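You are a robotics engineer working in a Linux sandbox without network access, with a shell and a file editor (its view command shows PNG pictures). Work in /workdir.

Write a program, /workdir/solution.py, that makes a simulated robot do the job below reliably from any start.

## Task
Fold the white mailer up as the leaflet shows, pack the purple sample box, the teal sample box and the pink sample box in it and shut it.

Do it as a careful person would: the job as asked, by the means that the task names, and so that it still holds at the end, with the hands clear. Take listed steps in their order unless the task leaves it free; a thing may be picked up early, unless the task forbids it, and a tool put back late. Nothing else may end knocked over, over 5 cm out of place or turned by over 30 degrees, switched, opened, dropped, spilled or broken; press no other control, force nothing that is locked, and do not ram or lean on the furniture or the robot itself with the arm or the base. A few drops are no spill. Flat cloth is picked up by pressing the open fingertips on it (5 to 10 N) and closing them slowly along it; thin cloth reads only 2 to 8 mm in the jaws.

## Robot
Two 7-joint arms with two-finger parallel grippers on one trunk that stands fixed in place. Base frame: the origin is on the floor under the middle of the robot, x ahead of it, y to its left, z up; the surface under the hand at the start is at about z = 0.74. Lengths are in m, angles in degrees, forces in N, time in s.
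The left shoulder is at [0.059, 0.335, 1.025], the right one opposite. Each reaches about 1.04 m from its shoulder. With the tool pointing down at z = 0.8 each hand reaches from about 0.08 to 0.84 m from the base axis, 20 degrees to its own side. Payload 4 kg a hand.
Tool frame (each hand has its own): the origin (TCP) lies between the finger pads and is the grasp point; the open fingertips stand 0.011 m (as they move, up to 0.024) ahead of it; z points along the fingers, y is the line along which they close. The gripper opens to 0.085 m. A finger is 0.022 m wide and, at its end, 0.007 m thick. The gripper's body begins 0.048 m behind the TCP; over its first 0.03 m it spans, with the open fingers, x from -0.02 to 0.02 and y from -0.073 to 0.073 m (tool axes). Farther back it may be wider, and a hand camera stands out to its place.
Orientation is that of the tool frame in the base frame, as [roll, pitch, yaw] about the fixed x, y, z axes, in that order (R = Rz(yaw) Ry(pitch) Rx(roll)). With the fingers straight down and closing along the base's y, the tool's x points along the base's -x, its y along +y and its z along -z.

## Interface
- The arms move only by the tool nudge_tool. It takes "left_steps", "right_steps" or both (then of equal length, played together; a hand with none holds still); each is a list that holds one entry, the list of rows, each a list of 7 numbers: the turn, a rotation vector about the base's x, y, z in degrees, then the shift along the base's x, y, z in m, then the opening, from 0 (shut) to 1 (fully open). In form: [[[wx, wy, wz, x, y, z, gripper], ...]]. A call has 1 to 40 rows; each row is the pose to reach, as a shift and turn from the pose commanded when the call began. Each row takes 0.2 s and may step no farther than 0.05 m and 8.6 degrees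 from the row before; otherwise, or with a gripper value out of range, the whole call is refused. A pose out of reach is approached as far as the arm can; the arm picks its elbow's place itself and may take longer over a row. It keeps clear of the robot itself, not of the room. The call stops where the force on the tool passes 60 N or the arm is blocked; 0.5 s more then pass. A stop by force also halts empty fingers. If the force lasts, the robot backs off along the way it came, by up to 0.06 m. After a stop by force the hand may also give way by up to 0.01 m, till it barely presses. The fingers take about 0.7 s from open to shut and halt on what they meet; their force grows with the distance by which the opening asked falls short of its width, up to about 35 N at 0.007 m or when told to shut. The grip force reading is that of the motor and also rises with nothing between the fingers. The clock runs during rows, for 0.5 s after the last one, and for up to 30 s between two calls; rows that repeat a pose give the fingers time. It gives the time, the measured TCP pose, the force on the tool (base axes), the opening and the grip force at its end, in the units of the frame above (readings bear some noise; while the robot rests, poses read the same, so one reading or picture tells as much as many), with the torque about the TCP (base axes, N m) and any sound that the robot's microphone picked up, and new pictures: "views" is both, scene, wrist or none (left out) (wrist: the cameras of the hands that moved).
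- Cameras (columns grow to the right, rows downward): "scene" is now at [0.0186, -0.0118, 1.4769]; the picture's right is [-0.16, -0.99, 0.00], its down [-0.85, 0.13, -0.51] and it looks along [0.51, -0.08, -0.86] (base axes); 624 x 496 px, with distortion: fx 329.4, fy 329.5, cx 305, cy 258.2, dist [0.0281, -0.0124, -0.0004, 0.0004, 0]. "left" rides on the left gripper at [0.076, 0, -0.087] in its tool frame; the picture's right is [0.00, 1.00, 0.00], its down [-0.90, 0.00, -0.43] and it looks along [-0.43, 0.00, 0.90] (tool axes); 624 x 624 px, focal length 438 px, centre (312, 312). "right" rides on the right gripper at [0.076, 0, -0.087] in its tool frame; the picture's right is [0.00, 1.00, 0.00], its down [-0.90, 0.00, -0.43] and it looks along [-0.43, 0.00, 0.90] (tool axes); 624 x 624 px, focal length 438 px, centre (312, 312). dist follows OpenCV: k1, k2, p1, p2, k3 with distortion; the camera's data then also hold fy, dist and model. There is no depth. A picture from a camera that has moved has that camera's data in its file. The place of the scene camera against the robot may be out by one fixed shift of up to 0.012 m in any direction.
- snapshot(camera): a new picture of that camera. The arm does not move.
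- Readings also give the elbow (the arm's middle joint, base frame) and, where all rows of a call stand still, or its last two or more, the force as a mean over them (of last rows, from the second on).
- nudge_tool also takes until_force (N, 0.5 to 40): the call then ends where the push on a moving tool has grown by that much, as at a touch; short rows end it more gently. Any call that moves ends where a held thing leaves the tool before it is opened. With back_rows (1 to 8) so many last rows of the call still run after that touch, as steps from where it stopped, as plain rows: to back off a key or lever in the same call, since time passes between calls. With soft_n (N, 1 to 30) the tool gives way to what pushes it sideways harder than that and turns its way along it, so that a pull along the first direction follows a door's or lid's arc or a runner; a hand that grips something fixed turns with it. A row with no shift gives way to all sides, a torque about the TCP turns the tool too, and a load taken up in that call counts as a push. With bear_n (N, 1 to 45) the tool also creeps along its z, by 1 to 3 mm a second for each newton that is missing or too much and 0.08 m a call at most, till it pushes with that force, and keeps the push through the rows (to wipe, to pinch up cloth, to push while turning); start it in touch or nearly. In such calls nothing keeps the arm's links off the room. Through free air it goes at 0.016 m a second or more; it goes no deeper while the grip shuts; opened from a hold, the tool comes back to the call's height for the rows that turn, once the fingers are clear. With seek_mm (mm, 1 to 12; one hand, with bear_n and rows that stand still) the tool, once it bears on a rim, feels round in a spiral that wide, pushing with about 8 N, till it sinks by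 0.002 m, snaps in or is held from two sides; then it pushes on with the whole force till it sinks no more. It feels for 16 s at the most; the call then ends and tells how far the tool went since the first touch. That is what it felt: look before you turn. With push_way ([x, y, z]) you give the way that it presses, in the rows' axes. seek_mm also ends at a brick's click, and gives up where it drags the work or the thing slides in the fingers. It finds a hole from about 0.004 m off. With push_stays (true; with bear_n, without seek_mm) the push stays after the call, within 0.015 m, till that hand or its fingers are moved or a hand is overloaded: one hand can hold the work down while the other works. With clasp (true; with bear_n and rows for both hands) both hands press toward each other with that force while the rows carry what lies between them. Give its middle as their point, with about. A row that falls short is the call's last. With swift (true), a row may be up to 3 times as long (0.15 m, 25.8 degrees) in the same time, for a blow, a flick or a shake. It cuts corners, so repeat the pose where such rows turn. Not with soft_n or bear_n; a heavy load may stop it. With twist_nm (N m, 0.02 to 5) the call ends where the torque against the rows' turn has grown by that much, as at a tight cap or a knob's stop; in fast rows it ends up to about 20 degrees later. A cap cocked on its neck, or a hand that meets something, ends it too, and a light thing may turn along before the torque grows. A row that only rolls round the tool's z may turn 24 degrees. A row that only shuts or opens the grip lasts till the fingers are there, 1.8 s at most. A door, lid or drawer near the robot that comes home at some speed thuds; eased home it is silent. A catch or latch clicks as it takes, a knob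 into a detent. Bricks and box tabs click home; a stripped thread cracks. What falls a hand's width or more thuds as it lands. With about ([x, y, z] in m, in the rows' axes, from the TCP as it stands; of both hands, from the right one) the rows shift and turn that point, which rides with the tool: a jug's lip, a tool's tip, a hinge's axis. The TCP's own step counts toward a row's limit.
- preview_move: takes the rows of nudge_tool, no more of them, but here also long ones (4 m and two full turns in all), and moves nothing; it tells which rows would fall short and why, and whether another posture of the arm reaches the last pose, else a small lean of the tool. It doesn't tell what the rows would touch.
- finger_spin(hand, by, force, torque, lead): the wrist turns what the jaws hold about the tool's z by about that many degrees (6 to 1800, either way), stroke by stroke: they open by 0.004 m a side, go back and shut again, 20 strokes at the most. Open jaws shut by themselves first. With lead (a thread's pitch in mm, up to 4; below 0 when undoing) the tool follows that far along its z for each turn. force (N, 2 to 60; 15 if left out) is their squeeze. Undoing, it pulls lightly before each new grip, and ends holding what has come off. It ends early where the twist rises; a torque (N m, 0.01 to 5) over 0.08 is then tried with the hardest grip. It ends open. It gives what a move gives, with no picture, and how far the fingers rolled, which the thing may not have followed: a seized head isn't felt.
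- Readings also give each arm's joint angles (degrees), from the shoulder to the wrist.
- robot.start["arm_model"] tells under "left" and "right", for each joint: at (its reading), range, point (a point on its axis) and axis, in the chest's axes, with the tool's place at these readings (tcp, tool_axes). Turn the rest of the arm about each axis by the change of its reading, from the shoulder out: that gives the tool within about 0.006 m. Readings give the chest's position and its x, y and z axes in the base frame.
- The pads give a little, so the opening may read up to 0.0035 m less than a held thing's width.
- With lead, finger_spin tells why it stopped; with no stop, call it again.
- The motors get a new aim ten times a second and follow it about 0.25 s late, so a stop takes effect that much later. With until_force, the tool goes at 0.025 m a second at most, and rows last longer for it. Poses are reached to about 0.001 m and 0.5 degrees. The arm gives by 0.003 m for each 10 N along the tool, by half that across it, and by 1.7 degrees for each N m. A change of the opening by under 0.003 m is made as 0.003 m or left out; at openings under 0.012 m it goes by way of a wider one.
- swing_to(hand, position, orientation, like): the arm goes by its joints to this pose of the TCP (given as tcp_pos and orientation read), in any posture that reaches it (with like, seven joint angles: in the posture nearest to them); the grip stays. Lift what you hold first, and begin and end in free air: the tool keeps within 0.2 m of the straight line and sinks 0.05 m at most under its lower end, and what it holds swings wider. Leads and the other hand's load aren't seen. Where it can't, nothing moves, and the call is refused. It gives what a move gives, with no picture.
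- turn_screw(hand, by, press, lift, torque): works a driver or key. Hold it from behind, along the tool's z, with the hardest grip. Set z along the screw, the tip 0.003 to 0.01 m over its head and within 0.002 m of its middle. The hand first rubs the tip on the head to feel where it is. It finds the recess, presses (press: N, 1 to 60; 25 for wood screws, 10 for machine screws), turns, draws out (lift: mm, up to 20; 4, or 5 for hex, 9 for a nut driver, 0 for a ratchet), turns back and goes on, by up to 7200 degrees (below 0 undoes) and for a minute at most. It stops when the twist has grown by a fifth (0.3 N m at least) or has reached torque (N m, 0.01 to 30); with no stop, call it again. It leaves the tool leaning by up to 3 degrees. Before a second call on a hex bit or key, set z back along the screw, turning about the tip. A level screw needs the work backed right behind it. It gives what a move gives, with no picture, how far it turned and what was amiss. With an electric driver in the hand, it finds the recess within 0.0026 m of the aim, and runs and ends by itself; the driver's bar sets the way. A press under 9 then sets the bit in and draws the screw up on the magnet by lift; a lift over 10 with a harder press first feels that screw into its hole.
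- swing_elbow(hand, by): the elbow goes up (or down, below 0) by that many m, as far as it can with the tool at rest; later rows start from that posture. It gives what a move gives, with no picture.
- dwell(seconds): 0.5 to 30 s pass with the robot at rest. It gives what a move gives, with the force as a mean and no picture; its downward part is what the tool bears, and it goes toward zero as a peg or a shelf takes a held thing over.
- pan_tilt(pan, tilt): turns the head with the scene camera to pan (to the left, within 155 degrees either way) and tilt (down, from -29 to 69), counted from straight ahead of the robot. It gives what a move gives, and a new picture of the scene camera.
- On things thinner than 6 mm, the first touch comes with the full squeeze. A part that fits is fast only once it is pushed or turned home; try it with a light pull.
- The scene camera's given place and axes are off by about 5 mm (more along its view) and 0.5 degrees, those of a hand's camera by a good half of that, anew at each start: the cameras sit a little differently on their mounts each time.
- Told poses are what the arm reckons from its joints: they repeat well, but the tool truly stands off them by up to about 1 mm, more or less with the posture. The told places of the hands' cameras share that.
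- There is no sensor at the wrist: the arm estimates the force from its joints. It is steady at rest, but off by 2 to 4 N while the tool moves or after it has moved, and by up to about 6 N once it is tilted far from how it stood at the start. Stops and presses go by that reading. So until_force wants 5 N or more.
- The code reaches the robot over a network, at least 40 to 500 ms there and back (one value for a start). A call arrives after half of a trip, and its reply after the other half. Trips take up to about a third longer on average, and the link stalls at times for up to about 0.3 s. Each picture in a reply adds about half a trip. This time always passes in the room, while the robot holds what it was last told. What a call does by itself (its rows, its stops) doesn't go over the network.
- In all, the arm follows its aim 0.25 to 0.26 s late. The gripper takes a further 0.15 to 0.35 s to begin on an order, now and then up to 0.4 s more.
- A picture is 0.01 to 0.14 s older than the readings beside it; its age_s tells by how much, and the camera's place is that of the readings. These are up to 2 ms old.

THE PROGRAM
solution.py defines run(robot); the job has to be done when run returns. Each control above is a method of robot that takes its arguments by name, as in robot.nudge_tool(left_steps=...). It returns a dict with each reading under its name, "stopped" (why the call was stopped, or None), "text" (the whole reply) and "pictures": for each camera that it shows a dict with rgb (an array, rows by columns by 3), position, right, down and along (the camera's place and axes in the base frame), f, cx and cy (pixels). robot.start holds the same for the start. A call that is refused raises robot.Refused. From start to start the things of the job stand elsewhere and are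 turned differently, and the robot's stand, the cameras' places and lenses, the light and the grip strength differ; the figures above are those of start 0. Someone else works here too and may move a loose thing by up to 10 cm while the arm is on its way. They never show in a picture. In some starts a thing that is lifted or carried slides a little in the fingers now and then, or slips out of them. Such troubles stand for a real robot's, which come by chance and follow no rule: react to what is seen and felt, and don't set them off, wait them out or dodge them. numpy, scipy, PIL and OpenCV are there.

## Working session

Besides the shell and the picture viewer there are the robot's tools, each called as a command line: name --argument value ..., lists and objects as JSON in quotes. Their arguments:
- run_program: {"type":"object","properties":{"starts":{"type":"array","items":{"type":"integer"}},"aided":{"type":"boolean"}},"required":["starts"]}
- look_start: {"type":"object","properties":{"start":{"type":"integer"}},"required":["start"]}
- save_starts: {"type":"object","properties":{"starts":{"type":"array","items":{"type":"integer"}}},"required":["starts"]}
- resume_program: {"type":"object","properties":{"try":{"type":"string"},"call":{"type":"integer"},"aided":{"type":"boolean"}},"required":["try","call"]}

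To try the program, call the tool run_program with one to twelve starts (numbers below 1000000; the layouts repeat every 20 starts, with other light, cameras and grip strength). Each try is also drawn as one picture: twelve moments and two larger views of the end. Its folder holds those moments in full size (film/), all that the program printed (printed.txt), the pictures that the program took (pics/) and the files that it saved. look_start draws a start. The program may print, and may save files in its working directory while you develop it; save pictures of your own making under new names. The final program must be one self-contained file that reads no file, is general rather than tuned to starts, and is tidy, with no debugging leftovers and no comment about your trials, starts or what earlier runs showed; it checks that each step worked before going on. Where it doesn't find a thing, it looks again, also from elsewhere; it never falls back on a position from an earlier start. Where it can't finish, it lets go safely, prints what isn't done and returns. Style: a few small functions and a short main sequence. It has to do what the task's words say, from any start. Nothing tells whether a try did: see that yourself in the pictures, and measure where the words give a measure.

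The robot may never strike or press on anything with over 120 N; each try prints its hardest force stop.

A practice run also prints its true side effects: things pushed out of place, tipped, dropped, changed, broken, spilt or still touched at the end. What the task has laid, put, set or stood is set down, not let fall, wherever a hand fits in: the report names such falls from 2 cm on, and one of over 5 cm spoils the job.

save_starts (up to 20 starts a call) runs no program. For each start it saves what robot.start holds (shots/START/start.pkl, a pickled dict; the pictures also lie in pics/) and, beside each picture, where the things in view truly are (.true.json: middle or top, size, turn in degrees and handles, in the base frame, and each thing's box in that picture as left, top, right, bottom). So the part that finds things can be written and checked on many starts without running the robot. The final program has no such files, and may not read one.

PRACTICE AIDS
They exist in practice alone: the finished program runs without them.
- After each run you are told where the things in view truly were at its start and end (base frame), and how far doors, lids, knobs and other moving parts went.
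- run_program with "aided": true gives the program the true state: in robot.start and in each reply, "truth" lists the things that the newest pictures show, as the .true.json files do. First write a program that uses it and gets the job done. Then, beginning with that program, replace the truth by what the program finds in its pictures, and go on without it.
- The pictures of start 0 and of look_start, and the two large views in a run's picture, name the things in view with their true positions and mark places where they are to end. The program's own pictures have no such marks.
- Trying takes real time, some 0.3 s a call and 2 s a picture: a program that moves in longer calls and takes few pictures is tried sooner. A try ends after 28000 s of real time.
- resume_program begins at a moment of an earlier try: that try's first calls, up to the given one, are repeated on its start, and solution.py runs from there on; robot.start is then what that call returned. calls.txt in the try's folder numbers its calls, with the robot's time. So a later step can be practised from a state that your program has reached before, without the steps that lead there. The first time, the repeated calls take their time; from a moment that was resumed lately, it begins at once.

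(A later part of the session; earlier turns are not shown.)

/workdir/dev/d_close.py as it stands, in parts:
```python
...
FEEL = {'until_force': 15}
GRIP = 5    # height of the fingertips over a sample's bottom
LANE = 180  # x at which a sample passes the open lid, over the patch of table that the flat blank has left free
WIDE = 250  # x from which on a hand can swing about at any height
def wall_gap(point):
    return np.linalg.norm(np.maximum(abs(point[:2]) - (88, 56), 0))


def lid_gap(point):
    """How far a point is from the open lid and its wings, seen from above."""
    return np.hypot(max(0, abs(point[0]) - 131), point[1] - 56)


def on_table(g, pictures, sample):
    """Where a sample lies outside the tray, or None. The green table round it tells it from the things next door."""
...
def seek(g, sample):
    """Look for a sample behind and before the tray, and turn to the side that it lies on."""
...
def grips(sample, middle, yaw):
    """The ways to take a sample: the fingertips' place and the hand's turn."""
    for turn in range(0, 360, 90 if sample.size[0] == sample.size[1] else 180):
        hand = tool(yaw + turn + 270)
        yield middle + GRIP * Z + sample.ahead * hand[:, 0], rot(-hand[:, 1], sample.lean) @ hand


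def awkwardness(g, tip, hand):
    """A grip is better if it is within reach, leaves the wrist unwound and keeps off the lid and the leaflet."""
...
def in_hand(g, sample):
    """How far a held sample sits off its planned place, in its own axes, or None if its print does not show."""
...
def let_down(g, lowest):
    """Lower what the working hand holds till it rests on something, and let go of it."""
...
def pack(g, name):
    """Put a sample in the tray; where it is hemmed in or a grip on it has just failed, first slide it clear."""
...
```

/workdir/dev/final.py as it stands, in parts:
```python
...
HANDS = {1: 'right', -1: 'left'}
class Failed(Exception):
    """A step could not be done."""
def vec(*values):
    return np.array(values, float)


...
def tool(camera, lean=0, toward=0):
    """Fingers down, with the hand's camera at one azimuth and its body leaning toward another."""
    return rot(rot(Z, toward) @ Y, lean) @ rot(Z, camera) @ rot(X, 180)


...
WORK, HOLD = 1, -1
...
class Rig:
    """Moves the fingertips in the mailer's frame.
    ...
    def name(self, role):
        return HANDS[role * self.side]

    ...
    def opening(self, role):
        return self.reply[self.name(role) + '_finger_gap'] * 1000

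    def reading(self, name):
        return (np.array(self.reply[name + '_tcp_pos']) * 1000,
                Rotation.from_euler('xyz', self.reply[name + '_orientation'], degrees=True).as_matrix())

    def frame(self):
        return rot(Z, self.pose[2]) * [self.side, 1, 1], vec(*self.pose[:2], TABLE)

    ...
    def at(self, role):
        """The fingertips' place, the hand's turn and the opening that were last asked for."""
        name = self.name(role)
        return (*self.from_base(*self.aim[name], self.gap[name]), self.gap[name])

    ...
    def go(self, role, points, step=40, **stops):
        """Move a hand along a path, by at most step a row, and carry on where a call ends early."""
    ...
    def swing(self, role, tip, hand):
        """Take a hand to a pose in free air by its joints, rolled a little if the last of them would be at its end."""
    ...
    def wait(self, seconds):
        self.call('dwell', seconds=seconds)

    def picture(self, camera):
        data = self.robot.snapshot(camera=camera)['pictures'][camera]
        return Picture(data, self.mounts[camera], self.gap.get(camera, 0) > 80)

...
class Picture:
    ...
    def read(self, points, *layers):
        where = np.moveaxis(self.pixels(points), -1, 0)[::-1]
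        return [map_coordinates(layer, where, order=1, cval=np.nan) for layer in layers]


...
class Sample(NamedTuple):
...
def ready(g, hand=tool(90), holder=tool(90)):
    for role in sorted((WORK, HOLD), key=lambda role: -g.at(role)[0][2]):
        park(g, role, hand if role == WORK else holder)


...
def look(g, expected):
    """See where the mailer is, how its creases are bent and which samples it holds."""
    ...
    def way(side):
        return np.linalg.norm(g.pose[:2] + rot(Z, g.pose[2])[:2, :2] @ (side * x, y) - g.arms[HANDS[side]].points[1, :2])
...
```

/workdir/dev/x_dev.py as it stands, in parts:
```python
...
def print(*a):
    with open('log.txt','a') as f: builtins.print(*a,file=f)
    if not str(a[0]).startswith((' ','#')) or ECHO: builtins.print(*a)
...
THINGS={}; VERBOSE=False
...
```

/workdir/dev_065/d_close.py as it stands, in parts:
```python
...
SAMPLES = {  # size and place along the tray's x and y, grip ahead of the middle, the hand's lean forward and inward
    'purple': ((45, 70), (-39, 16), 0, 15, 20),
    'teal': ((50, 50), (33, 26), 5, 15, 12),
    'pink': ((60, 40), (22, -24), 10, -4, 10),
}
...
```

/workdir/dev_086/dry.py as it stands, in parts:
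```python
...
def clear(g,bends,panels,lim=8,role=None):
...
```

```bash
cd /workdir && cat > dev/t_drop.py <<'EOF'
_carry,_draw=carry,draw_out
def carry(g,sample,seat):
    if not DROPS: return _carry(g,sample,seat)
    p,az=DROPS.pop(0)
    x,y,_=g.at(WORK)[0]
    g.go(WORK,[[x,y,35],[x,y,190],[LANE,np.clip(y,-40,120),190]])
    g.swing(WORK,[LANE,p[1],190],tool(az))
    g.go(WORK,[[*p[:2],max(p[2],150)],list(p)]); g.go(WORK,[(p,tool(az),min(85,sample.size[0]+16))]*5+[[*p[:2],190]])
    raise Failed(f'test drop at {p}')
def draw_out(g,middle):
    print('draw out from',middle); _draw(g,middle)
def run(robot):
    g=Rig(robot)
    g.aim={n:g.reading(n) for n in HANDS.values()}; g.gap={n:min(85,g.reply[n+'_finger_gap']*1000) for n in HANDS.values()}
    look(g,{})
    for _ in range(TRIES):
        if NAME in g.packed: break
        try: pack(g,NAME)
        except Failed as why: print('cut:',why)
        look(g,{})
        t=THINGS.get(NAME+' sample box'); R,o=g.frame()
        print('now',g.robot.n,g.pose,R.T@(np.array(t['centre'])*1000-o),'tilt',t.get('tilt'),g.packed)
EOF
cat > /tmp/cfg.py <<'EOF'
NAME='pink'; TRIES=16
DROPS=[((180,56,190),250),((180,-40,190),210),((145,-40,175),225),((125,-40,165),240),((60,110,8),90),((108,-40,160),250),((97,-40,155),260)]
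EOF
dev/res 087_start421 pack_teal-1; dev/mk dev/t_drop.py /tmp/cfg.py
```

```text
pack_teal-1 446
```

resume_program --try "087_start421" --call 446 --aided true

```text
start 421: the program ran to its end; ended at 2198 s after 464 calls; force stops 0; side effects: none; picture: runs/088_start421/film.png
truly, at the start (base frame, m): white mailer middle [0.356, -0.096, 0.741], turned -65.0 degrees; purple sample box middle [0.385, 0.192, 0.748], turned 107.0 degrees; white mailer inside top [0.359, -0.094, 0.743], turned -65.0 degrees; teal sample box middle [0.554, 0.202, 0.748], turned -73.0 degrees; pink sample box middle [0.583, -0.208, 0.748], turned 21.0 degrees; white mailer right inner wall middle [0.437, -0.267, 0.741], turned to 0.0 degrees (shut 90.0, open 0.0); white mailer right wall top middle [0.422, -0.236, 0.741], turned to 0.0 degrees (shut 90.0, open 0.0); white mailer right outer wall middle [0.407, -0.205, 0.741], turned to -0.0 degrees (shut 90.0, open 0.0); white mailer right back ear middle [0.481, -0.158, 0.741], turned to 0.0 degrees (shut 90.0, open 0.0); white mailer right front ear middle [0.325, -0.233, 0.741], turned to -0.0 degrees (shut 90.0, open 0.0); white mailer right lid wing middle [0.557, -0.112, 0.741], turned to 0.0 degrees (shut 90.0, open 0.0); white mailer left lid wing middle [0.471, 0.069, 0.741], turned to 0.0 degrees (shut 90.0, open 0.0); white mailer back wall middle [0.435, -0.058, 0.741], turned to -0.0 degrees (shut 90.0, open 0.0); teal box middle [0.49, -0.47, 0.758], turned -90.0 degrees; white mailer left back ear middle [0.387, 0.04, 0.741], turned to 0.0 degrees (shut 90.0, open 0.0); white mailer front wall middle [0.277, -0.134, 0.741], turned to 0.0 degrees (shut 90.0, open 0.0)
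truly, at the end (base frame, m): white mailer middle [0.354, -0.097, 0.741], turned -69.0 degrees; purple sample box middle [0.355, -0.055, 0.751], turned -160.0 degrees; white mailer inside top [0.358, -0.096, 0.743], turned -69.0 degrees; teal sample box middle [0.39, -0.12, 0.751], turned -70.0 degrees; pink sample box middle [0.504, -0.184, 0.748], turned -73.0 degrees; white mailer tuck flap middle [0.406, -0.078, 0.942], turned to 0.9 degrees (shut 90.0, open 0.0); white mailer left lid wing middle [0.371, 0.016, 0.86], turned to 0.2 degrees (shut 90.0, open 0.0); white mailer right lid wing middle [0.442, -0.171, 0.86], turned to 0.1 degrees (shut 90.0, open 0.0); white mailer left wall top middle [0.324, -0.018, 0.804], turned to 93.0 degrees (shut 90.0, open 0.0); white mailer right wall top middle [0.384, -0.177, 0.804], turned to 93.6 degrees (shut 90.0, open 0.0); white mailer lid middle [0.407, -0.077, 0.859], turned to 0.9 degrees (shut 90.0, open 0.0); white mailer left front ear middle [0.294, -0.029, 0.772], turned to 89.5 degrees (shut 90.0, open 0.0); white mailer right front ear middle [0.354, -0.188, 0.772], turned to 89.5 degrees (shut 90.0, open 0.0); white mailer left outer wall middle [0.322, -0.015, 0.773], turned to 89.6 degrees (shut 90.0, open 0.0); white mailer right outer wall middle [0.385, -0.18, 0.773], turned to 89.6 degrees (shut 90.0, open 0.0); white mailer left inner wall middle [0.325, -0.021, 0.773], turned to 86.3 degrees (shut 90.0, open 0.0)
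truly, parts that move: white mailer right inner wall turns from 90 (shut) to 0 (open) degrees: 0 at the start, 0 to 99.2 on the way, 85.7 at the end; white mailer right wall top turns from 90 (shut) to 0 (open) degrees: 0 at the start, -0.6 to 98.7 on the way, 93.6 at the end; white mailer right outer wall turns from 90 (shut) to 0 (open) degrees: -0 at the start, -0.1 to 90.4 on the way, 89.6 at the end; white mailer right back ear turns from 90 (shut) to 0 (open) degrees: 0 at the start, -2 to 142 on the way, 89.5 at the end; white mailer right front ear turns from 90 (shut) to 0 (open) degrees: -0 at the start, -30.6 to 152.4 on the way, 89.5 at the end; white mailer right lid wing turns from 90 (shut) to 0 (open) degrees: 0 at the start, 0 to 0.1 on the way, 0.1 at the end; white mailer left lid wing turns from 90 (shut) to 0 (open) degrees: 0 at the start, 0 to 0.3 on the way, 0.2 at the end; white mailer back wall turns from 90 (shut) to 0 (open) degrees: -0 at the start, -0.1 to 92.4 on the way, 89.5 at the end
cut: test drop at (180, 56, 190)
now 489 [355.5 -96.9 -68.8] [184.   67.5   8. ] tilt 0 {'purple', 'teal'}
draw out from [183.6  67.   -0. ]
now 515 [355.4 -96.7 -68.8] [185.5  78.7   8. ] tilt 0 {'purple', 'teal'}
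draw out from [185.3  79.1  -0. ]
now 540 [355.2 -96.8 -68.8] [186.1  86.3   8. ] tilt 0 {'purple', 'teal'}
cut: test drop at (180, -40, 190)
now 575 [355.4 -96.7 -68.8] [187.5 -34.5   8. ] tilt 0 {'purple', 'teal'}
cut: test drop at (145, -40, 175)
now 610 [355.5 -96.8 -68.8] [151.3 -33.6   8. ] tilt 0 {'purple', 'teal'}
draw out from [151.3 -33.3  -0. ]
now 635 [355.4 -96.9 -68.8] [156.8 -30.2   8. ] tilt 0 {'purple', 'teal'}
draw out from [156.4 -30.1  -0. ]
now 661 [355.5 -96.6 -68.8] [170.2 -21.4   8. ] tilt 0 {'purple', 'teal'}
cut: test drop at (125, -40, 165)
now 696 [355.4 -96.7 -68.8] [129.7 -31.5   8. ] tilt 0 {'purple', 'teal'}
draw out from [128.6 -32.   -0. ]
now 722 [355.4 -96.7 -68.7] [147.  -14.8   8. ] tilt 0 {'purple', 'teal'}
draw out from [146.4 -15.1  -0. ]
now 747 [355.5 -96.7 -68.7] [159.4 -13.2   8. ] tilt 0 {'purple', 'teal'}
draw out from [158.4 -13.6  -0. ]
now 772 [355.4 -96.7 -68.7] [169.2 -12.8   8. ] tilt 0 {'purple', 'teal'}
cut: test drop at (60, 110, 8)
now 807 [354.5 -97.3 -69.3] [ 58.7 102.4   8. ] tilt 0 {'purple', 'teal'}
draw out from [ 58.2 102.   -0. ]
now 832 [354.3 -97.4 -69.3] [ 74.8 102.9   8. ] tilt 0 {'purple', 'teal'}
draw out from [ 74.5 102.5  -0. ]
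now 858 [354.4 -97.4 -69.4] [ 92.7 102.5   8. ] tilt 0 {'purple', 'teal'}
draw out from [ 92.2 102.8  -0. ]
now 884 [354.4 -97.4 -69.4] [111.4 104.1   8. ] tilt 0 {'purple', 'teal'}
draw out from [110.8 104.2   0. ]
now 910 [354.4 -97.1 -69.3] [134.3 109.1   8. ] tilt 0 {'purple', 'teal'}
```

```bash
cd /workdir && md5sum solution.py solution_086.py && grep -E " (draw_out|bear):" runs/088_start421/moves.txt | cut -c1-150 | head -60; grep "^   !" runs/088_start421/log.txt | head
```

```text
46b9c0c72088617c7432e8f0492b77f8  solution.py
d60be6967c6f2265f50d39da769c47a3  solution_086.py
503 [1334] draw_out:8 R p[187.   66.3  28.2] e[ 0.7 -1.1 -0.1] F[-0.6 -1.5 -1. ] g0 j3 -21 j7 -60
504 [1335] draw_out:9 R p[184.3  65.8  20.4] e[ 0.7 -1.3  1.6] F[-0.9 -2.6  3. ] g0 j3 -21 j7 -60
505 [1336] bear:5 R p[184.3  65.8  20.2] e[ 0.7 -1.2  3.3] F[-1.2 -3.7  7.1] g0 j3 -21 j7 -60
506 [1338] draw_out:12 R p[195.2 123.7  16.7] e[ 0.2 -1.3 -0.3] F[-0.1 -2.  -0.8] g0 j3 -20 j7 -62
507 [1340] draw_out:13 R p[245.7 130.1 156.9] e[-0.3 -1.1 -1. ] F[-0.5 -2.2 -1.1] g0 j3 -20 j7 -61
529 [1389] draw_out:8 R p[187.4  80.6  28. ] e[-0.6  0.8 -0.2] F[-2.  -4.  -0.6] g0 j3 -22 j7 -57
530 [1390] draw_out:9 R p[185.6  80.1  20.3] e[0.3 1.  1.6] F[-0.2 -5.2  4.2] g0 j3 -22 j7 -57
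531 [1392] draw_out:12 R p[194.7 125.2  18.2] e[-0.3  0.2 -0.5] F[-2.1 -2.1 -1.3] g0 j3 -21 j7 -58
532 [1393] draw_out:13 R p[244.7 137.4 159.9] e[-0.1  0.   0.2] F[-0.2 -2.3  0.1] g0 j3 -22 j7 -57
624 [1592] draw_out:8 R p[153.  -35.4  28.6] e[-0.  -0.1  0.3] F[-1.7 -3.3 -0.1] g0 j3 -31 j7 -84
625 [1593] draw_out:9 R p[151.  -33.2  20.3] e[-0.3  0.1  1.5] F[-1.5 -4.   4.2] g0 j3 -31 j7 -84
626 [1595] draw_out:12 R p[194.5  -9.7  18.9] e[-0.5  0.3  0.1] F[-2.3 -2.5 -2.5] g0 j3 -25 j7 -81
627 [1597] draw_out:13 R p[228.2 -49.2 160.9] e[ 0.1 -0.1  1.1] F[-1.4 -1.7 -0.2] g0 j3 -22 j7 -85
649 [1649] draw_out:8 R p[159.4 -32.   29. ] e[1.1 0.1 0.7] F[-0.  -2.  -0.5] g0 j3 -30 j7 -84
650 [1650] draw_out:9 R p[156.9 -30.8  20.5] e[ 0.5 -0.7  1.7] F[ 0.1 -3.   1.5] g0 j3 -30 j7 -84
651 [1651] bear:5 R p[156.9 -30.5  20.4] e[ 0.5 -0.4  4.1] F[-0.5 -3.   7.7] g0 j3 -30 j7 -84
652 [1653] draw_out:12 R p[196.4  -7.3  20.6] e[1.4 2.7 4.3] F[-3.8  2.  11. ] g0 j3 -26 j7 -82
653 [1655] draw_out:13 R p[230.  -48.3 157.8] e[ 0.5 -0.3  0.5] F[ 0.2 -3.8 -1.3] g0 j3 -23 j7 -83
710 [1784] draw_out:8 R p[129.6 -35.1  28.2] e[-0.6 -0.9 -0.1] F[-1.5 -2.5 -0.1] g0 j3 -34 j7 -93
711 [1786] draw_out:9 R p[128.9 -32.7  20.3] e[ 0.3 -0.8  1.5] F[-0.7 -2.2  2.4] g0 j3 -34 j7 -93
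712 [1786] bear:5 R p[128.9 -32.8  20. ] e[ 0.3 -0.8  3.4] F[-1.2 -3.5  9.1] g0 j3 -34 j7 -93
713 [1789] draw_out:12 R p[195.5 -10.2  16.6] e[ 0.5 -0.2 -0.1] F[-0.9 -4.  -0.3] g0 j3 -27 j7 -87
714 [1790] draw_out:13 R p[225.2 -52.2 157.5] e[-0.1 -0.7 -0.1] F[-1.2 -2.  -0.6] g0 j3 -24 j7 -88
736 [1844] draw_out:8 R p[147.5 -17.2  28.4] e[-0.9 -0.2  0.1] F[-1.8 -3.4  0.8] g0 j3 -28 j7 -85
737 [1845] draw_out:9 R p[146.2 -15.1  20.4] e[-0.2 -0.1  1.6] F[-0.3 -3.1  4.1] g0 j3 -28 j7 -85
738 [1847] draw_out:12 R p[194.8 -10.2  19.2] e[-0.2 -0.2  0.4] F[-1.6 -3.   0.7] g0 j3 -26 j7 -84
739 [1848] draw_out:13 R p[231.3 -45.7 160.5] e[-0.5  0.1  0.7] F[-1.2 -3.7 -1.3] g0 j3 -25 j7 -82
761 [1901] draw_out:8 R p[160.  -16.4  28.2] e[-0.5 -0.9 -0.1] F[-0.4 -3.7 -1. ] g0 j3 -27 j7 -85
762 [1902] draw_out:9 R p[158.8 -14.4  20. ] e[ 0.4 -0.7  1.3] F[ 1.5 -5.5  4.4] g0 j3 -27 j7 -85
763 [1904] draw_out:12 R p[194.3 -11.   20.6] e[-0.7 -1.   1.8] F[-3.3 -4.8  7.2] g0 j3 -26 j7 -82
764 [1906] draw_out:13 R p[233.8 -44.4 159.8] e[ 0.3 -0.5  0.1] F[-1.5 -3.8  0.3] g0 j3 -26 j7 -80
821 [2021] draw_out:8 R p[ 59.8 104.5  28. ] e[ 0.1  0.2 -0.3] F[-0.8 -1.7 -0.1] g0 j3 -23 j7 -40
822 [2022] draw_out:9 R p[ 58.3 103.   20.3] e[0.  1.  1.5] F[ 0.5 -2.6  4.2] g0 j3 -22 j7 -40
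823 [2026] draw_out:12 R p[194.8 125.   18.7] e[-0.2 -0.  -0.1] F[-1.5 -3.6 -1.3] g0 j3 -21 j7 -27
824 [2027] draw_out:13 R p[222.1 168.2 160.6] e[-0.3 -0.2  0.9] F[-0.4 -3.9 -0.9] g0 j3 -22 j7 -25
846 [2070] draw_out:8 R p[ 76.4 104.7  28.3] e[ 0.2  0.1 -0. ] F[ 0.6 -2.5  0.1] g0 j3 -22 j7 -42
847 [2072] draw_out:9 R p[ 74.5 103.   20.4] e[-0.1  0.5  1.6] F[ 0.2 -2.1  2.7] g0 j3 -22 j7 -43
848 [2072] bear:5 R p[ 74.5 103.   20.3] e[-0.   0.6  3.5] F[ 0.4 -2.3  5.2] g0 j3 -22 j7 -43
849 [2076] draw_out:12 R p[195.2 124.9  16.2] e[ 0.2 -0.1 -0.6] F[-1.5 -3.7 -1.6] g0 j3 -21 j7 -32
850 [2077] draw_out:13 R p[227.4 164.6 158.1] e[ 0.3 -0.4  0.3] F[-0.7 -1.6 -2.7] g0 j3 -20 j7 -30
872 [2122] draw_out:8 R p[ 93.8 104.8  28.4] e[-0.3  0.1  0.1] F[-1.3 -2.9 -0.9] g0 j3 -23 j7 -45
873 [2124] draw_out:9 R p[ 92.1 103.   20.5] e[-0.1  0.2  1.7] F[-0.7 -4.3  2.7] g0 j3 -22 j7 -45
874 [2125] bear:5 R p[ 92.  102.9  20.4] e[-0.1  0.1  3.6] F[-0.3 -5.1  5.9] g0 j3 -22 j7 -45
875 [2128] draw_out:12 R p[195.5 125.   17.2] e[0.5 0.  0.4] F[-1.2 -2.6 -1.6] g0 j3 -21 j7 -37
876 [2129] draw_out:13 R p[230.2 161.8 157.8] e[-0.8  0.3 -0. ] F[-0.9 -2.1 -0.5] g0 j3 -21 j7 -34
898 [2176] draw_out:8 R p[113.3 105.9  27.9] e[ 0.4 -0.  -0.4] F[-1.3 -2.2 -1.8] g0 j3 -22 j7 -46
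899 [2177] draw_out:9 R p[111.7 104.8  20.2] e[0.9 0.6 1.5] F[-1.8 -2.3  2.5] g0 j3 -22 j7 -46
900 [2178] bear:5 R p[111.7 104.7  20.1] e[0.9 0.6 3.4] F[-2.2 -4.1  6.9] g0 j3 -22 j7 -46
901 [2181] draw_out:12 R p[195.9 125.2  16.5] e[ 0.9  0.2 -0.3] F[ 0.9 -2.5 -0.8] g0 j3 -20 j7 -39
902 [2182] draw_out:13 R p[233.9 159.4 157.7] e[0.2 0.8 0.1] F[ 0.4 -2.1 -0.2] g0 j3 -21 j7 -38
   ! 481 nudge_tool heard: thud
   ! 567 nudge_tool heard: thud
   ! 602 nudge_tool heard: thud
   ! 688 nudge_tool heard: thud
```

```bash
cd /workdir && sed -n 1,165p dev/d_close.py
```

```text
# ---------------------------------------------------------------- packing

FEEL = {'until_force': 15}
GRIP = 5    # height of the fingertips over a sample's bottom
LANE = 180  # x at which a sample passes the open lid, over the patch of table that the flat blank has left free
WIDE = 250  # x from which on a hand can swing about at any height


def wall_gap(point):
    return np.linalg.norm(np.maximum(abs(point[:2]) - (88, 56), 0))


def lid_gap(point):
    """How far a point is from the open lid and its wings, seen from above."""
    return np.hypot(max(0, abs(point[0]) - 131), point[1] - 56)


def on_table(g, pictures, sample):
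    """Where a sample lies outside the tray, or None. The green table round it tells it from the things next door."""
    turn, origin = g.frame()
    for place, yaw in sightings(pictures, sample, turn, origin):
        ring = (place + 55 * np.c_[COMPASS.T, 0 * COMPASS[0]]) @ turn.T + origin
        if wall_gap(place) and any(np.mean(picture.read(ring, picture.green)[0] > 0.1) > 0.2 for picture in pictures):
            return place, yaw


def seek(g, sample):
    """Look for a sample behind and before the tray, and turn to the side that it lies on."""
    for x, y in ((200, 130), (200, -90), (320, 20), (150, 200)):
        pictures = both_views(g, x, y, tool(90, 15, 270))
        seen = on_table(g, pictures, sample)
        if seen:
            g.side *= 1 if seen[0][0] > 0 else -1
            return on_table(g, pictures, sample)
    raise Failed('it is not in sight')


def draw_out(g, middle):
    """Slide a sample with the fingertips to the free ground beside the tray."""
    x, y, _ = middle
    away = np.degrees(np.arctan2(y - 56, x / 2))
    hand = tool(away, 20, away)
    top = vec(x, y, THICK + resting(hand))
    ready(g)
    g.swing(WORK, [max(x, WIDE), y, 200], hand)
    g.go(WORK, [top - 170 * hand[:, 2], top - 8 * hand[:, 2]])
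    g.go(WORK, [top - 2 * Z], step=4)
    bear(g, WORK, vec(np.nan, np.nan, 7))
    z = g.at(WORK)[0][2]
    g.go(WORK, [[max(x, 135), y, z], [195, -10 if y < 56 else 125, z]], step=10)
    g.go(WORK, [g.at(WORK)[0] - 150 * hand[:, 2]])


def grips(sample, middle, yaw):
    """The ways to take a sample: the fingertips' place and the hand's turn."""
    for turn in range(0, 360, 90 if sample.size[0] == sample.size[1] else 180):
        hand = tool(yaw + turn + 270)
        yield middle + GRIP * Z + sample.ahead * hand[:, 0], rot(-hand[:, 1], sample.lean) @ hand


def awkwardness(g, tip, hand):
    """A grip is better if it is within reach, leaves the wrist unwound and keeps off the lid and the leaflet."""
    place, eased = g.to_base(WORK, tip, hand, 0)
    tilt = np.linalg.norm(rotvec(g.from_base(place, eased, 0)[1] @ hand.T))
    wound = abs(g.arms[g.name(WORK)].inverse(place, eased)[6])
    camera = tip + hand @ (76, 0, -113)
    return tilt + max(0, wound - 150) + 2 * max(0, 70 - min(lid_gap(camera), wall_gap(camera))) + 4 * eased[0, 0]


def take(g, sample, middle, yaw):
    """Come down on a sample, aiming anew at each height and feeling for things in the way, and grip it."""
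    tip, hand = min(grips(sample, middle, yaw), key=lambda grip: awkwardness(g, *grip))
    ready(g)
    g.swing(WORK, [max(tip[0], WIDE), tip[1], 180], hand)
    for height, stops in ((150, {}), (60, {}), (20, FEEL)):
        g.go(WORK, [(tip + height * Z, hand, 85)], **stops)
        seen = on_table(g, [g.picture(g.name(WORK))], sample)
        if not seen or np.linalg.norm(seen[0] - tip) > sample.ahead + 20:
            raise Failed('it has moved')
        tip, hand = max(grips(sample, *seen), key=lambda grip: grip[1][:, 0] @ hand[:, 0])
    g.go(WORK, [(tip + 17 * Z, hand, sample.size[0] + 16), tip], step=8, **FEEL)
    g.go(WORK, [(tip, hand, sample.size[0] - 10)])
    g.wait(0.5)
    check_hold(g, sample)


def check_hold(g, sample):
    if abs(g.opening(WORK) - sample.size[0]) > 5:
        raise Failed('it is not between the fingers')


def in_hand(g, sample):
    """How far a held sample sits off its planned place, in its own axes, or None if its print does not show."""
    check_hold(g, sample)
    name = g.name(WORK)
    place, hand = g.reading(name)
    turn = hand @ tool(270, sample.lean, 270).T
    origin = place + hand[:, 2] * tip_ahead(g.gap[name]) + turn @ (0, sample.ahead, -GRIP)
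    return next((place * (0, 1, 1) for place, _ in sightings([g.picture(name)], sample, turn, origin, held=True)), None)


def let_down(g, lowest):
    """Lower what the working hand holds till it rests on something, and let go of it."""
    free, (x, y, top) = g.force(WORK)[2], g.at(WORK)[0]
    for z in np.linspace(top, lowest, int(abs(top - lowest) / 4.1) + 2)[1:]:
        if g.force(WORK)[2] - free < 7:
            g.go(WORK, [[x, y, z]])
    tip, hand, _ = g.at(WORK)
    g.go(WORK, [(tip + np.sign(tip[0]) * X, hand, g.opening(WORK) + 7)])
    g.go(WORK, [tip - 20 * hand[:, 2]], step=5)
    g.go(WORK, [tip - 80 * hand[:, 2]])


def carry(g, sample, seat):
    """Bring a held sample to just over its place, allowing for a slide in the fingers; gives the height to land at."""
    outward = np.sign(sample.target[0] * g.side)
    tilt, half = rot(Y, -outward * sample.inward), outward * sample.size[0] / 2
    edge = vec(sample.target[0] * g.side - half, sample.target[1], CARD + 1.5)
    tip, hand = edge + tilt @ vec(half, -sample.ahead, GRIP), tool(270, sample.lean, 270)
    x, y, _ = g.at(WORK)[0]
    g.go(WORK, [[x, y, 35], [x, y, 190], [LANE, np.clip(y, -40, 120), 190]])
    check_hold(g, sample)
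    g.swing(WORK, [LANE, -40, 190], tool(210))
    check_hold(g, sample)
    g.go(WORK, [([tip[0], -40, 125], tilt @ hand)])
    now = in_hand(g, sample)
    if now is not None and seat is not None and np.linalg.norm(now - seat) > 4:
        tip -= tilt @ np.clip(now - seat, -10, 10)
    g.go(WORK, [tip + vec(-6 * outward, -8, 85), tip + vec(0, -2, 35), tip + 20 * Z])
    check_hold(g, sample)
    return tip[2]


def pack(g, name):
    """Put a sample in the tray; where it is hemmed in or a grip on it has just failed, first slide it clear."""
    sample, missed, g.missed = SAMPLES[name], g.missed, None
    middle, yaw = seek(g, sample)
    if wall_gap(middle) < 80 or lid_gap(middle) < 60 or missed is not None and np.linalg.norm(middle - missed) < 25:
        return draw_out(g, middle)
    try:
        take(g, sample, middle, yaw)
        seat = in_hand(g, sample)
        if seat is not None and np.linalg.norm(seat) > 9:
            raise Failed('it sits badly between the fingers')
    except Failed:
        g.missed, (tip, hand, _) = middle, g.at(WORK)
        g.go(WORK, [(tip, hand, min(85, max(g.opening(WORK), sample.size[0]) + 8))] * 4 + [tip + 80 * Z])
        raise
    try:
        let_down(g, carry(g, sample, seat))
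    except Failed:
        if g.opening(WORK) > g.at(WORK)[2] + 5:
            let_down(g, GRIP)
        raise
    g.go(WORK, [[0, -30, 150], ([100, -30, 200], tool(235))])


# ---------------------------------------------------------------- shutting

def steady(g, hand):
    """Keep the tray from sliding: the holding hand bears on the far ridge, clear of the lid's way."""
    holder = tool(180, 25, 180)
    ready(g, hand, holder)
```

```bash
cd /workdir && python3 - <<'EOF'
import re
s=open('dev/d_close.py').read()
a=s.index('def draw_out'); b=s.index('def grips')
s=s[:a]+s[b:]
a=s.index('def take('); b=s.index('def check_hold')
s=s[:a]+'''def come_down(g, sample, tip, hand):
    """Bring the fingers down round a sample, aiming anew at each height and feeling for things in the way."""
    for height, stops in ((150, {}), (60, {}), (20, FEEL)):
        g.go(WORK, [(tip + height * Z, hand, 85)], **stops)
        seen = on_table(g, [g.picture(g.name(WORK))], sample)
        if not seen or np.linalg.norm(seen[0] - tip) > sample.ahead + 20:
            raise Failed('it has moved')
        tip, hand = max(grips(sample, *seen), key=lambda grip: grip[1][:, 0] @ hand[:, 0])
    g.go(WORK, [(tip + 17 * Z, hand, min(85, sample.size[0] + 16)), tip], step=8, **FEEL)


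def take(g, sample, tip, hand):
    """Grip a sample, and give how it sits in the fingers; where that fails, let go and note the place."""
    ready(g)
    g.swing(WORK, [max(tip[0], WIDE), tip[1], 180], hand)
    try:
        come_down(g, sample, tip, hand)
        g.go(WORK, [(*g.at(WORK)[:2], sample.size[0] - 10)])
        g.wait(0.5)
        seat = in_hand(g, sample)
        if seat is not None and np.linalg.norm(seat) > 9:
            raise Failed('it sits badly between the fingers')
        return seat
    except Failed:
        g.missed, (now, turn, _) = (tip, hand), g.at(WORK)
        g.go(WORK, [(now, turn, min(85, max(g.opening(WORK), sample.size[0]) + 8))] * 4 + [now + 80 * Z])
        raise


'''+s[b:]
a=s.index('def pack('); b=s.index('    try:\n        let_down(g, carry')
s=s[:a]+'''def draw_out(g, sample, middle, yaw, blocked):
    """Take a sample by the sides that the fingers get at, and set it down on free ground; blocked is a way they do not."""
    x, y, _ = middle
    away = vec(x / 2, y - 56, 0) / np.hypot(x / 2, y - 56)
    views = [sample._replace(size=sample.size[::way], frame=sample.frame[::way], ahead=8, lean=20) for way in (1, -1)]
    ways = [(view, tip, hand) for view, turn in zip(views, (0, 90)) for tip, hand in grips(view, middle, yaw + turn)]
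    take(g, *max(ways, key=lambda way: way[2][:, 0] @ away - 2 * abs(way[2][:, 1] @ blocked)))
    x, y, _ = g.at(WORK)[0]
    g.go(WORK, [[x, y, 30], [max(x, 135), y, 30], [195, -10, 30] if middle[1] < 56 else [115, 170, 30]], step=20)
    let_down(g, GRIP)


def pack(g, name):
    """Put a sample in the tray; if it is hemmed in or a grip on it has just failed, only move it clear."""
    sample, missed, g.missed = SAMPLES[name], g.missed, None
    middle, yaw = seek(g, sample)
    blocked = missed[1][:, 1] if missed and np.linalg.norm(middle - missed[0]) < 25 else np.zeros(3)
    if wall_gap(middle) < 80 or lid_gap(middle) < 60 or blocked.any():
        return draw_out(g, sample, middle, yaw, blocked)
    seat = take(g, sample, *min(grips(sample, middle, yaw), key=lambda grip: awkwardness(g, *grip)))
'''+s[b:]
open('dev/d_close.py','w').write(s)
s=open('dev/t_drop.py').read()
s=s.replace("def draw_out(g,middle):\n    print('draw out from',middle); _draw(g,middle)","def draw_out(g,s,middle,yaw,b):\n    print('draw out from',middle,round(yaw),b); _draw(g,s,middle,yaw,b)")
open('dev/t_drop.py','w').write(s)
EOF
cat > /tmp/cfg.py <<'EOF'
NAME='pink'; TRIES=14
DROPS=[((180,45,190),250),((128,-40,165),235),((60,105,8),60),((114,-40,160),245),((100,-40,155),255)]
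EOF
dev/mk dev/t_drop.py /tmp/cfg.py
```

```text
(no output)
```

resume_program --try "087_start421" --call 446 --aided true

```text
start 421: the program ran to its end; ended at 1998 s after 394 calls; force stops 0; side effects: none; picture: runs/089_start421/film.png
truly, at the start (base frame, m): white mailer middle [0.356, -0.096, 0.741], turned -65.0 degrees; purple sample box middle [0.385, 0.192, 0.748], turned 107.0 degrees; white mailer inside top [0.359, -0.094, 0.743], turned -65.0 degrees; teal sample box middle [0.554, 0.202, 0.748], turned -73.0 degrees; pink sample box middle [0.583, -0.208, 0.748], turned 21.0 degrees; white mailer right inner wall middle [0.437, -0.267, 0.741], turned to 0.0 degrees (shut 90.0, open 0.0); white mailer right wall top middle [0.422, -0.236, 0.741], turned to 0.0 degrees (shut 90.0, open 0.0); white mailer right outer wall middle [0.407, -0.205, 0.741], turned to -0.0 degrees (shut 90.0, open 0.0); white mailer right back ear middle [0.481, -0.158, 0.741], turned to 0.0 degrees (shut 90.0, open 0.0); white mailer right front ear middle [0.325, -0.233, 0.741], turned to -0.0 degrees (shut 90.0, open 0.0); white mailer right lid wing middle [0.557, -0.112, 0.741], turned to 0.0 degrees (shut 90.0, open 0.0); white mailer left lid wing middle [0.471, 0.069, 0.741], turned to 0.0 degrees (shut 90.0, open 0.0); white mailer back wall middle [0.435, -0.058, 0.741], turned to -0.0 degrees (shut 90.0, open 0.0); teal box middle [0.49, -0.47, 0.758], turned -90.0 degrees; white mailer left back ear middle [0.387, 0.04, 0.741], turned to 0.0 degrees (shut 90.0, open 0.0); white mailer front wall middle [0.277, -0.134, 0.741], turned to 0.0 degrees (shut 90.0, open 0.0)
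truly, at the end (base frame, m): white mailer middle [0.352, -0.096, 0.741], turned -73.0 degrees; purple sample box middle [0.359, -0.054, 0.751], turned -162.0 degrees; white mailer inside top [0.356, -0.095, 0.743], turned -73.0 degrees; teal sample box middle [0.39, -0.121, 0.751], turned -72.0 degrees; pink sample box middle [0.335, -0.125, 0.751], turned 107.0 degrees; white mailer tuck flap middle [0.403, -0.081, 0.942], turned to -0.9 degrees (shut 90.0, open 0.0); white mailer left lid wing middle [0.375, 0.016, 0.86], turned to 0.2 degrees (shut 90.0, open 0.0); white mailer right lid wing middle [0.435, -0.176, 0.86], turned to 0.1 degrees (shut 90.0, open 0.0); white mailer left wall top middle [0.327, -0.015, 0.804], turned to 93.0 degrees (shut 90.0, open 0.0); white mailer right wall top middle [0.378, -0.178, 0.804], turned to 93.6 degrees (shut 90.0, open 0.0); white mailer lid middle [0.405, -0.08, 0.859], turned to 1.5 degrees (shut 90.0, open 0.0); white mailer left front ear middle [0.297, -0.025, 0.772], turned to 89.5 degrees (shut 90.0, open 0.0); white mailer right front ear middle [0.347, -0.187, 0.772], turned to 89.5 degrees (shut 90.0, open 0.0); white mailer left outer wall middle [0.326, -0.012, 0.773], turned to 89.6 degrees (shut 90.0, open 0.0); white mailer right outer wall middle [0.379, -0.181, 0.773], turned to 89.6 degrees (shut 90.0, open 0.0); white mailer left inner wall middle [0.328, -0.019, 0.773], turned to 86.4 degrees (shut 90.0, open 0.0)
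truly, parts that move: white mailer right inner wall turns from 90 (shut) to 0 (open) degrees: 0 at the start, 0 to 85.8 on the way, 85.8 at the end; white mailer right wall top turns from 90 (shut) to 0 (open) degrees: 0 at the start, 0 to 93.6 on the way, 93.6 at the end; white mailer right outer wall turns from 90 (shut) to 0 (open) degrees: -0 at the start, -0 to 89.6 on the way, 89.6 at the end; white mailer right back ear turns from 90 (shut) to 0 (open) degrees: 0 at the start, 0 to 89.5 on the way, 89.5 at the end; white mailer right front ear turns from 90 (shut) to 0 (open) degrees: -0 at the start, -0 to 89.5 on the way, 89.5 at the end; white mailer right lid wing turns from 90 (shut) to 0 (open) degrees: 0 at the start, 0 to 0.1 on the way, 0.1 at the end; white mailer left lid wing turns from 90 (shut) to 0 (open) degrees: 0 at the start, 0 to 0.2 on the way, 0.2 at the end; white mailer back wall turns from 90 (shut) to 0 (open) degrees: -0 at the start, -0 to 90.1 on the way, 90.1 at the end
cut: test drop at (180, 45, 190)
now 489 [355.7 -96.8 -68.8] [185.1  56.1   8. ] tilt 0 {'purple', 'teal'}
draw out from [184.8  56.3  -0. ] -15 [0. 0. 0.]
now 529 [355.3 -96.6 -68.8] [122.3 150.6   8. ] tilt 0 {'purple', 'teal'}
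cut: test drop at (128, -40, 165)
now 564 [355.4 -96.8 -68.8] [134.4 -30.    8. ] tilt 0 {'purple', 'teal'}
draw out from [133.7 -30.3  -0. ] 140 [0. 0. 0.]
now 606 [355.6 -96.6 -68.9] [191.2  -5.9   8. ] tilt 0 {'purple', 'teal'}
cut: test drop at (60, 105, 8)
now 641 [352.8 -96.6 -72.8] [ 49.2 103.3   8. ] tilt 0 {'purple', 'teal'}
draw out from [ 48.7 103.1  -0. ] 154 [0. 0. 0.]
now 683 [352.8 -96.4 -72.7] [112.4 164.3   8. ] tilt 0 {'purple', 'teal'}
cut: test drop at (114, -40, 160)
now 718 [352.7 -96.6 -72.6] [174.    2.2   8. ] tilt 180 {'purple', 'teal'}
cut: test drop at (100, -40, 155)
now 753 [352.7 -96.4 -72.7] [160.  -12.9   8. ] tilt 0 {'purple', 'teal'}
draw out from [160.  -13.2  -0. ] 27 [0. 0. 0.]
now 795 [352.7 -96.5 -72.7] [193.   -4.2   8. ] tilt 0 {'purple', 'teal'}
now 840 [352.8 -96.2 -72.7] [ 22.2 -25.5  11. ] tilt 0 {'pink', 'purple', 'teal'}
```

```bash
cd /workdir && cat > /tmp/cfg.py <<'EOF'
NAME='purple'; TRIES=13
DROPS=[((180,30,190),230),((126,-40,165),235),((206,238,36),0),((206,258,60),20)]
EOF
dev/res 087_start421 roll_side-1; dev/mk dev/t_drop.py /tmp/cfg.py
```

```text
roll_side-1 356
```

resume_program --try "087_start421" --call 356 --aided true

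```text
start 421: the program ran to its end; ended at 1853 s after 412 calls; force stops 0; side effects: purple sample box was let fall 4 cm into its place; picture: runs/090_start421/film.png
truly, at the start (base frame, m): white mailer middle [0.356, -0.096, 0.741], turned -65.0 degrees; purple sample box middle [0.385, 0.192, 0.748], turned 107.0 degrees; white mailer inside top [0.359, -0.094, 0.743], turned -65.0 degrees; teal sample box middle [0.554, 0.202, 0.748], turned -73.0 degrees; pink sample box middle [0.583, -0.208, 0.748], turned 21.0 degrees; white mailer right inner wall middle [0.437, -0.267, 0.741], turned to 0.0 degrees (shut 90.0, open 0.0); white mailer right wall top middle [0.422, -0.236, 0.741], turned to 0.0 degrees (shut 90.0, open 0.0); white mailer right outer wall middle [0.407, -0.205, 0.741], turned to -0.0 degrees (shut 90.0, open 0.0); white mailer right back ear middle [0.481, -0.158, 0.741], turned to 0.0 degrees (shut 90.0, open 0.0); white mailer right front ear middle [0.325, -0.233, 0.741], turned to -0.0 degrees (shut 90.0, open 0.0); white mailer right lid wing middle [0.557, -0.112, 0.741], turned to 0.0 degrees (shut 90.0, open 0.0); white mailer left lid wing middle [0.471, 0.069, 0.741], turned to 0.0 degrees (shut 90.0, open 0.0); white mailer back wall middle [0.435, -0.058, 0.741], turned to -0.0 degrees (shut 90.0, open 0.0); teal box middle [0.49, -0.47, 0.758], turned -90.0 degrees; white mailer left back ear middle [0.387, 0.04, 0.741], turned to 0.0 degrees (shut 90.0, open 0.0); white mailer front wall middle [0.277, -0.134, 0.741], turned to 0.0 degrees (shut 90.0, open 0.0)
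truly, at the end (base frame, m): white mailer middle [0.355, -0.097, 0.741], turned -69.0 degrees; purple sample box middle [0.51, 0.195, 0.757], turned -83.0 degrees; white mailer inside top [0.359, -0.096, 0.743], turned -69.0 degrees; teal sample box middle [0.558, 0.205, 0.748], turned -70.0 degrees; pink sample box middle [0.583, -0.208, 0.748], turned 21.0 degrees; white mailer tuck flap middle [0.408, -0.076, 0.942], turned to 0.9 degrees (shut 90.0, open 0.0); white mailer right lid wing middle [0.445, -0.169, 0.86], turned to 0.1 degrees (shut 90.0, open 0.0); white mailer left lid wing middle [0.372, 0.017, 0.86], turned to 0.2 degrees (shut 90.0, open 0.0); white mailer left wall top middle [0.324, -0.018, 0.804], turned to 93.0 degrees (shut 90.0, open 0.0); white mailer right wall top middle [0.386, -0.176, 0.804], turned to 93.7 degrees (shut 90.0, open 0.0); white mailer lid middle [0.408, -0.076, 0.859], turned to 0.4 degrees (shut 90.0, open 0.0); white mailer left front ear middle [0.294, -0.03, 0.772], turned to 89.5 degrees (shut 90.0, open 0.0); white mailer right front ear middle [0.357, -0.188, 0.772], turned to 89.5 degrees (shut 90.0, open 0.0); white mailer left outer wall middle [0.322, -0.015, 0.773], turned to 89.6 degrees (shut 90.0, open 0.0); white mailer right outer wall middle [0.387, -0.179, 0.773], turned to 89.6 degrees (shut 90.0, open 0.0); white mailer left inner wall middle [0.325, -0.021, 0.773], turned to 86.3 degrees (shut 90.0, open 0.0)
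truly, parts that move: white mailer right inner wall turns from 90 (shut) to 0 (open) degrees: 0 at the start, 0 to 99.2 on the way, 85.7 at the end; white mailer right wall top turns from 90 (shut) to 0 (open) degrees: 0 at the start, -0.6 to 98.7 on the way, 93.7 at the end; white mailer right outer wall turns from 90 (shut) to 0 (open) degrees: -0 at the start, -0.1 to 90.4 on the way, 89.6 at the end; white mailer right back ear turns from 90 (shut) to 0 (open) degrees: 0 at the start, -2 to 142 on the way, 89.5 at the end; white mailer right front ear turns from 90 (shut) to 0 (open) degrees: -0 at the start, -30.6 to 152.4 on the way, 89.5 at the end; white mailer right lid wing turns from 90 (shut) to 0 (open) degrees: 0 at the start, 0 to 0.1 on the way, 0.1 at the end; white mailer left lid wing turns from 90 (shut) to 0 (open) degrees: 0 at the start, 0 to 0.3 on the way, 0.2 at the end; white mailer back wall turns from 90 (shut) to 0 (open) degrees: -0 at the start, -0.1 to 92.4 on the way, 89.3 at the end
cut: test drop at (180, 30, 190)
now 399 [355.4 -96.6 -68.7] [176.9  29.7   8. ] tilt 0 set()
draw out from [176.5  29.8  -0. ] 140 [0. 0. 0.]
now 441 [355.4 -96.5 -68.8] [188.9  -4.4   8. ] tilt 0 set()
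cut: test drop at (126, -40, 165)
now 476 [355.2 -96.8 -68.4] [112.7 -65.3   8. ] tilt 0 set()
draw out from [113.5 -65.6  -0. ] -2 [0. 0. 0.]
now 518 [355.6 -97.  -68.7] [195.2  -4.9   8. ] tilt 0 set()
cut: test drop at (206, 238, 36)
now 553 [355.6 -97.  -68.6] [207.3 238.5   8. ] tilt 0 set()
cut: test drop at (206, 258, 60)
now 588 [355.5 -97.  -68.6] [215.3 250.5  17. ] tilt 26 set()
cut: it has moved
now 614 [355.5 -96.9 -68.6] [215.5 250.3  17. ] tilt 26 set()
draw out from [216.3 251.3  -0. ] 104 [ 0.2 -1.   0. ]
cut: it has moved
now 640 [355.5 -96.9 -68.7] [215.7 250.1  17. ] tilt 26 set()
draw out from [216.5 251.1  -0. ] 104 [1.  0.2 0. ]
cut: it has moved
now 666 [355.5 -97.2 -68.5] [215.3 250.8  17. ] tilt 26 set()
draw out from [216.1 251.8  -0. ] 104 [ 0.2 -1.   0. ]
cut: it has moved
now 692 [355.5 -97.  -68.6] [215.6 250.3  17. ] tilt 26 set()
draw out from [216.5 251.2  -0. ] 104 [1.  0.2 0. ]
cut: it has moved
now 718 [355.8 -96.9 -68.6] [215.7 250.   17. ] tilt 26 set()
draw out from [216.4 250.9  -0. ] 104 [ 0.2 -1.   0. ]
cut: it has moved
now 744 [355.5 -97.2 -68.6] [215.5 250.6  17. ] tilt 26 set()
draw out from [216.1 251.3  -0. ] 104 [1.  0.2 0. ]
cut: it has moved
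now 768 [355.4 -96.9 -68.6] [215.4 250.4  17. ] tilt 26 set()
```

```bash
cd /workdir && cat > /tmp/cfg.py <<'EOF'
NAME='pink'; TRIES=4
DROPS=[]
EOF
dev/res 087_start421 pack_teal-1; dev/mk dev/t_drop.py /tmp/cfg.py
```

```text
pack_teal-1 446
```

resume_program --try "086_start421" --call 474 --aided true

```text
start 421: the program ran to its end; ended at 1379 s after 53 calls; force stops 0; side effects: none; picture: runs/091_start421/film.png
truly, at the start (base frame, m): white mailer middle [0.356, -0.096, 0.741], turned -65.0 degrees; purple sample box middle [0.385, 0.192, 0.748], turned 107.0 degrees; white mailer inside top [0.359, -0.094, 0.743], turned -65.0 degrees; teal sample box middle [0.554, 0.202, 0.748], turned -73.0 degrees; pink sample box middle [0.583, -0.208, 0.748], turned 21.0 degrees; white mailer right inner wall middle [0.437, -0.267, 0.741], turned to 0.0 degrees (shut 90.0, open 0.0); white mailer right wall top middle [0.422, -0.236, 0.741], turned to 0.0 degrees (shut 90.0, open 0.0); white mailer right outer wall middle [0.407, -0.205, 0.741], turned to -0.0 degrees (shut 90.0, open 0.0); white mailer right back ear middle [0.481, -0.158, 0.741], turned to 0.0 degrees (shut 90.0, open 0.0); white mailer right front ear middle [0.325, -0.233, 0.741], turned to -0.0 degrees (shut 90.0, open 0.0); white mailer right lid wing middle [0.557, -0.112, 0.741], turned to 0.0 degrees (shut 90.0, open 0.0); white mailer left lid wing middle [0.471, 0.069, 0.741], turned to 0.0 degrees (shut 90.0, open 0.0); white mailer back wall middle [0.435, -0.058, 0.741], turned to -0.0 degrees (shut 90.0, open 0.0); teal box middle [0.49, -0.47, 0.758], turned -90.0 degrees; white mailer left back ear middle [0.387, 0.04, 0.741], turned to 0.0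 degrees (shut 90.0, open 0.0); white mailer front wall middle [0.277, -0.134, 0.741], turned to 0.0 degrees (shut 90.0, open 0.0)
truly, at the end (base frame, m): white mailer middle [0.349, -0.094, 0.741], turned -69.0 degrees; purple sample box middle [0.35, -0.051, 0.751], turned -159.0 degrees; white mailer inside top [0.353, -0.093, 0.743], turned -69.0 degrees; teal sample box middle [0.385, -0.115, 0.751], turned -68.0 degrees; pink sample box middle [0.336, -0.123, 0.751], turned 111.0 degrees; white mailer tuck flap middle [0.402, -0.074, 0.942], turned to 0.9 degrees (shut 90.0, open 0.0); white mailer left lid wing middle [0.366, 0.02, 0.86], turned to 0.1 degrees (shut 90.0, open 0.0); white mailer right lid wing middle [0.438, -0.167, 0.86], turned to 0.1 degrees (shut 90.0, open 0.0); white mailer left wall top middle [0.318, -0.015, 0.804], turned to 93.0 degrees (shut 90.0, open 0.0); white mailer right wall top middle [0.38, -0.174, 0.804], turned to 93.4 degrees (shut 90.0, open 0.0); white mailer lid middle [0.402, -0.073, 0.859], turned to 0.6 degrees (shut 90.0, open 0.0); white mailer left front ear middle [0.289, -0.026, 0.772], turned to 89.5 degrees (shut 90.0, open 0.0); white mailer right front ear middle [0.35, -0.185, 0.772], turned to 89.5 degrees (shut 90.0, open 0.0); white mailer left outer wall middle [0.317, -0.011, 0.773], turned to 89.6 degrees (shut 90.0, open 0.0); white mailer right outer wall middle [0.381, -0.177, 0.773], turned to 89.6 degrees (shut 90.0, open 0.0); white mailer left inner wall middle [0.32, -0.018, 0.773], turned to 86.4 degrees (shut 90.0, open 0.0)
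truly, parts that move: white mailer right inner wall turns from 90 (shut) to 0 (open) degrees: 0 at the start, 0 to 109.6 on the way, 85.9 at the end; white mailer right wall top turns from 90 (shut) to 0 (open) degrees: 0 at the start, -0.5 to 98.9 on the way, 93.4 at the end; white mailer right outer wall turns from 90 (shut) to 0 (open) degrees: -0 at the start, -0.1 to 90.4 on the way, 89.6 at the end; white mailer right back ear turns from 90 (shut) to 0 (open) degrees: 0 at the start, -1.9 to 142.1 on the way, 89.5 at the end; white mailer right front ear turns from 90 (shut) to 0 (open) degrees: -0 at the start, -35.4 to 153.4 on the way, 89.5 at the end; white mailer right lid wing turns from 90 (shut) to 0 (open) degrees: 0 at the start, 0 to 0.2 on the way, 0.1 at the end; white mailer left lid wing turns from 90 (shut) to 0 (open) degrees: 0 at the start, 0 to 0.2 on the way, 0.1 at the end; white mailer back wall turns from 90 (shut) to 0 (open) degrees: -0 at the start, -0.1 to 92.4 on the way, 89.3 at the end
now 499 [349.6 -94.  -69.1] [ 22.3 -23.1  11. ] tilt 0 {'pink', 'purple', 'teal'}
```

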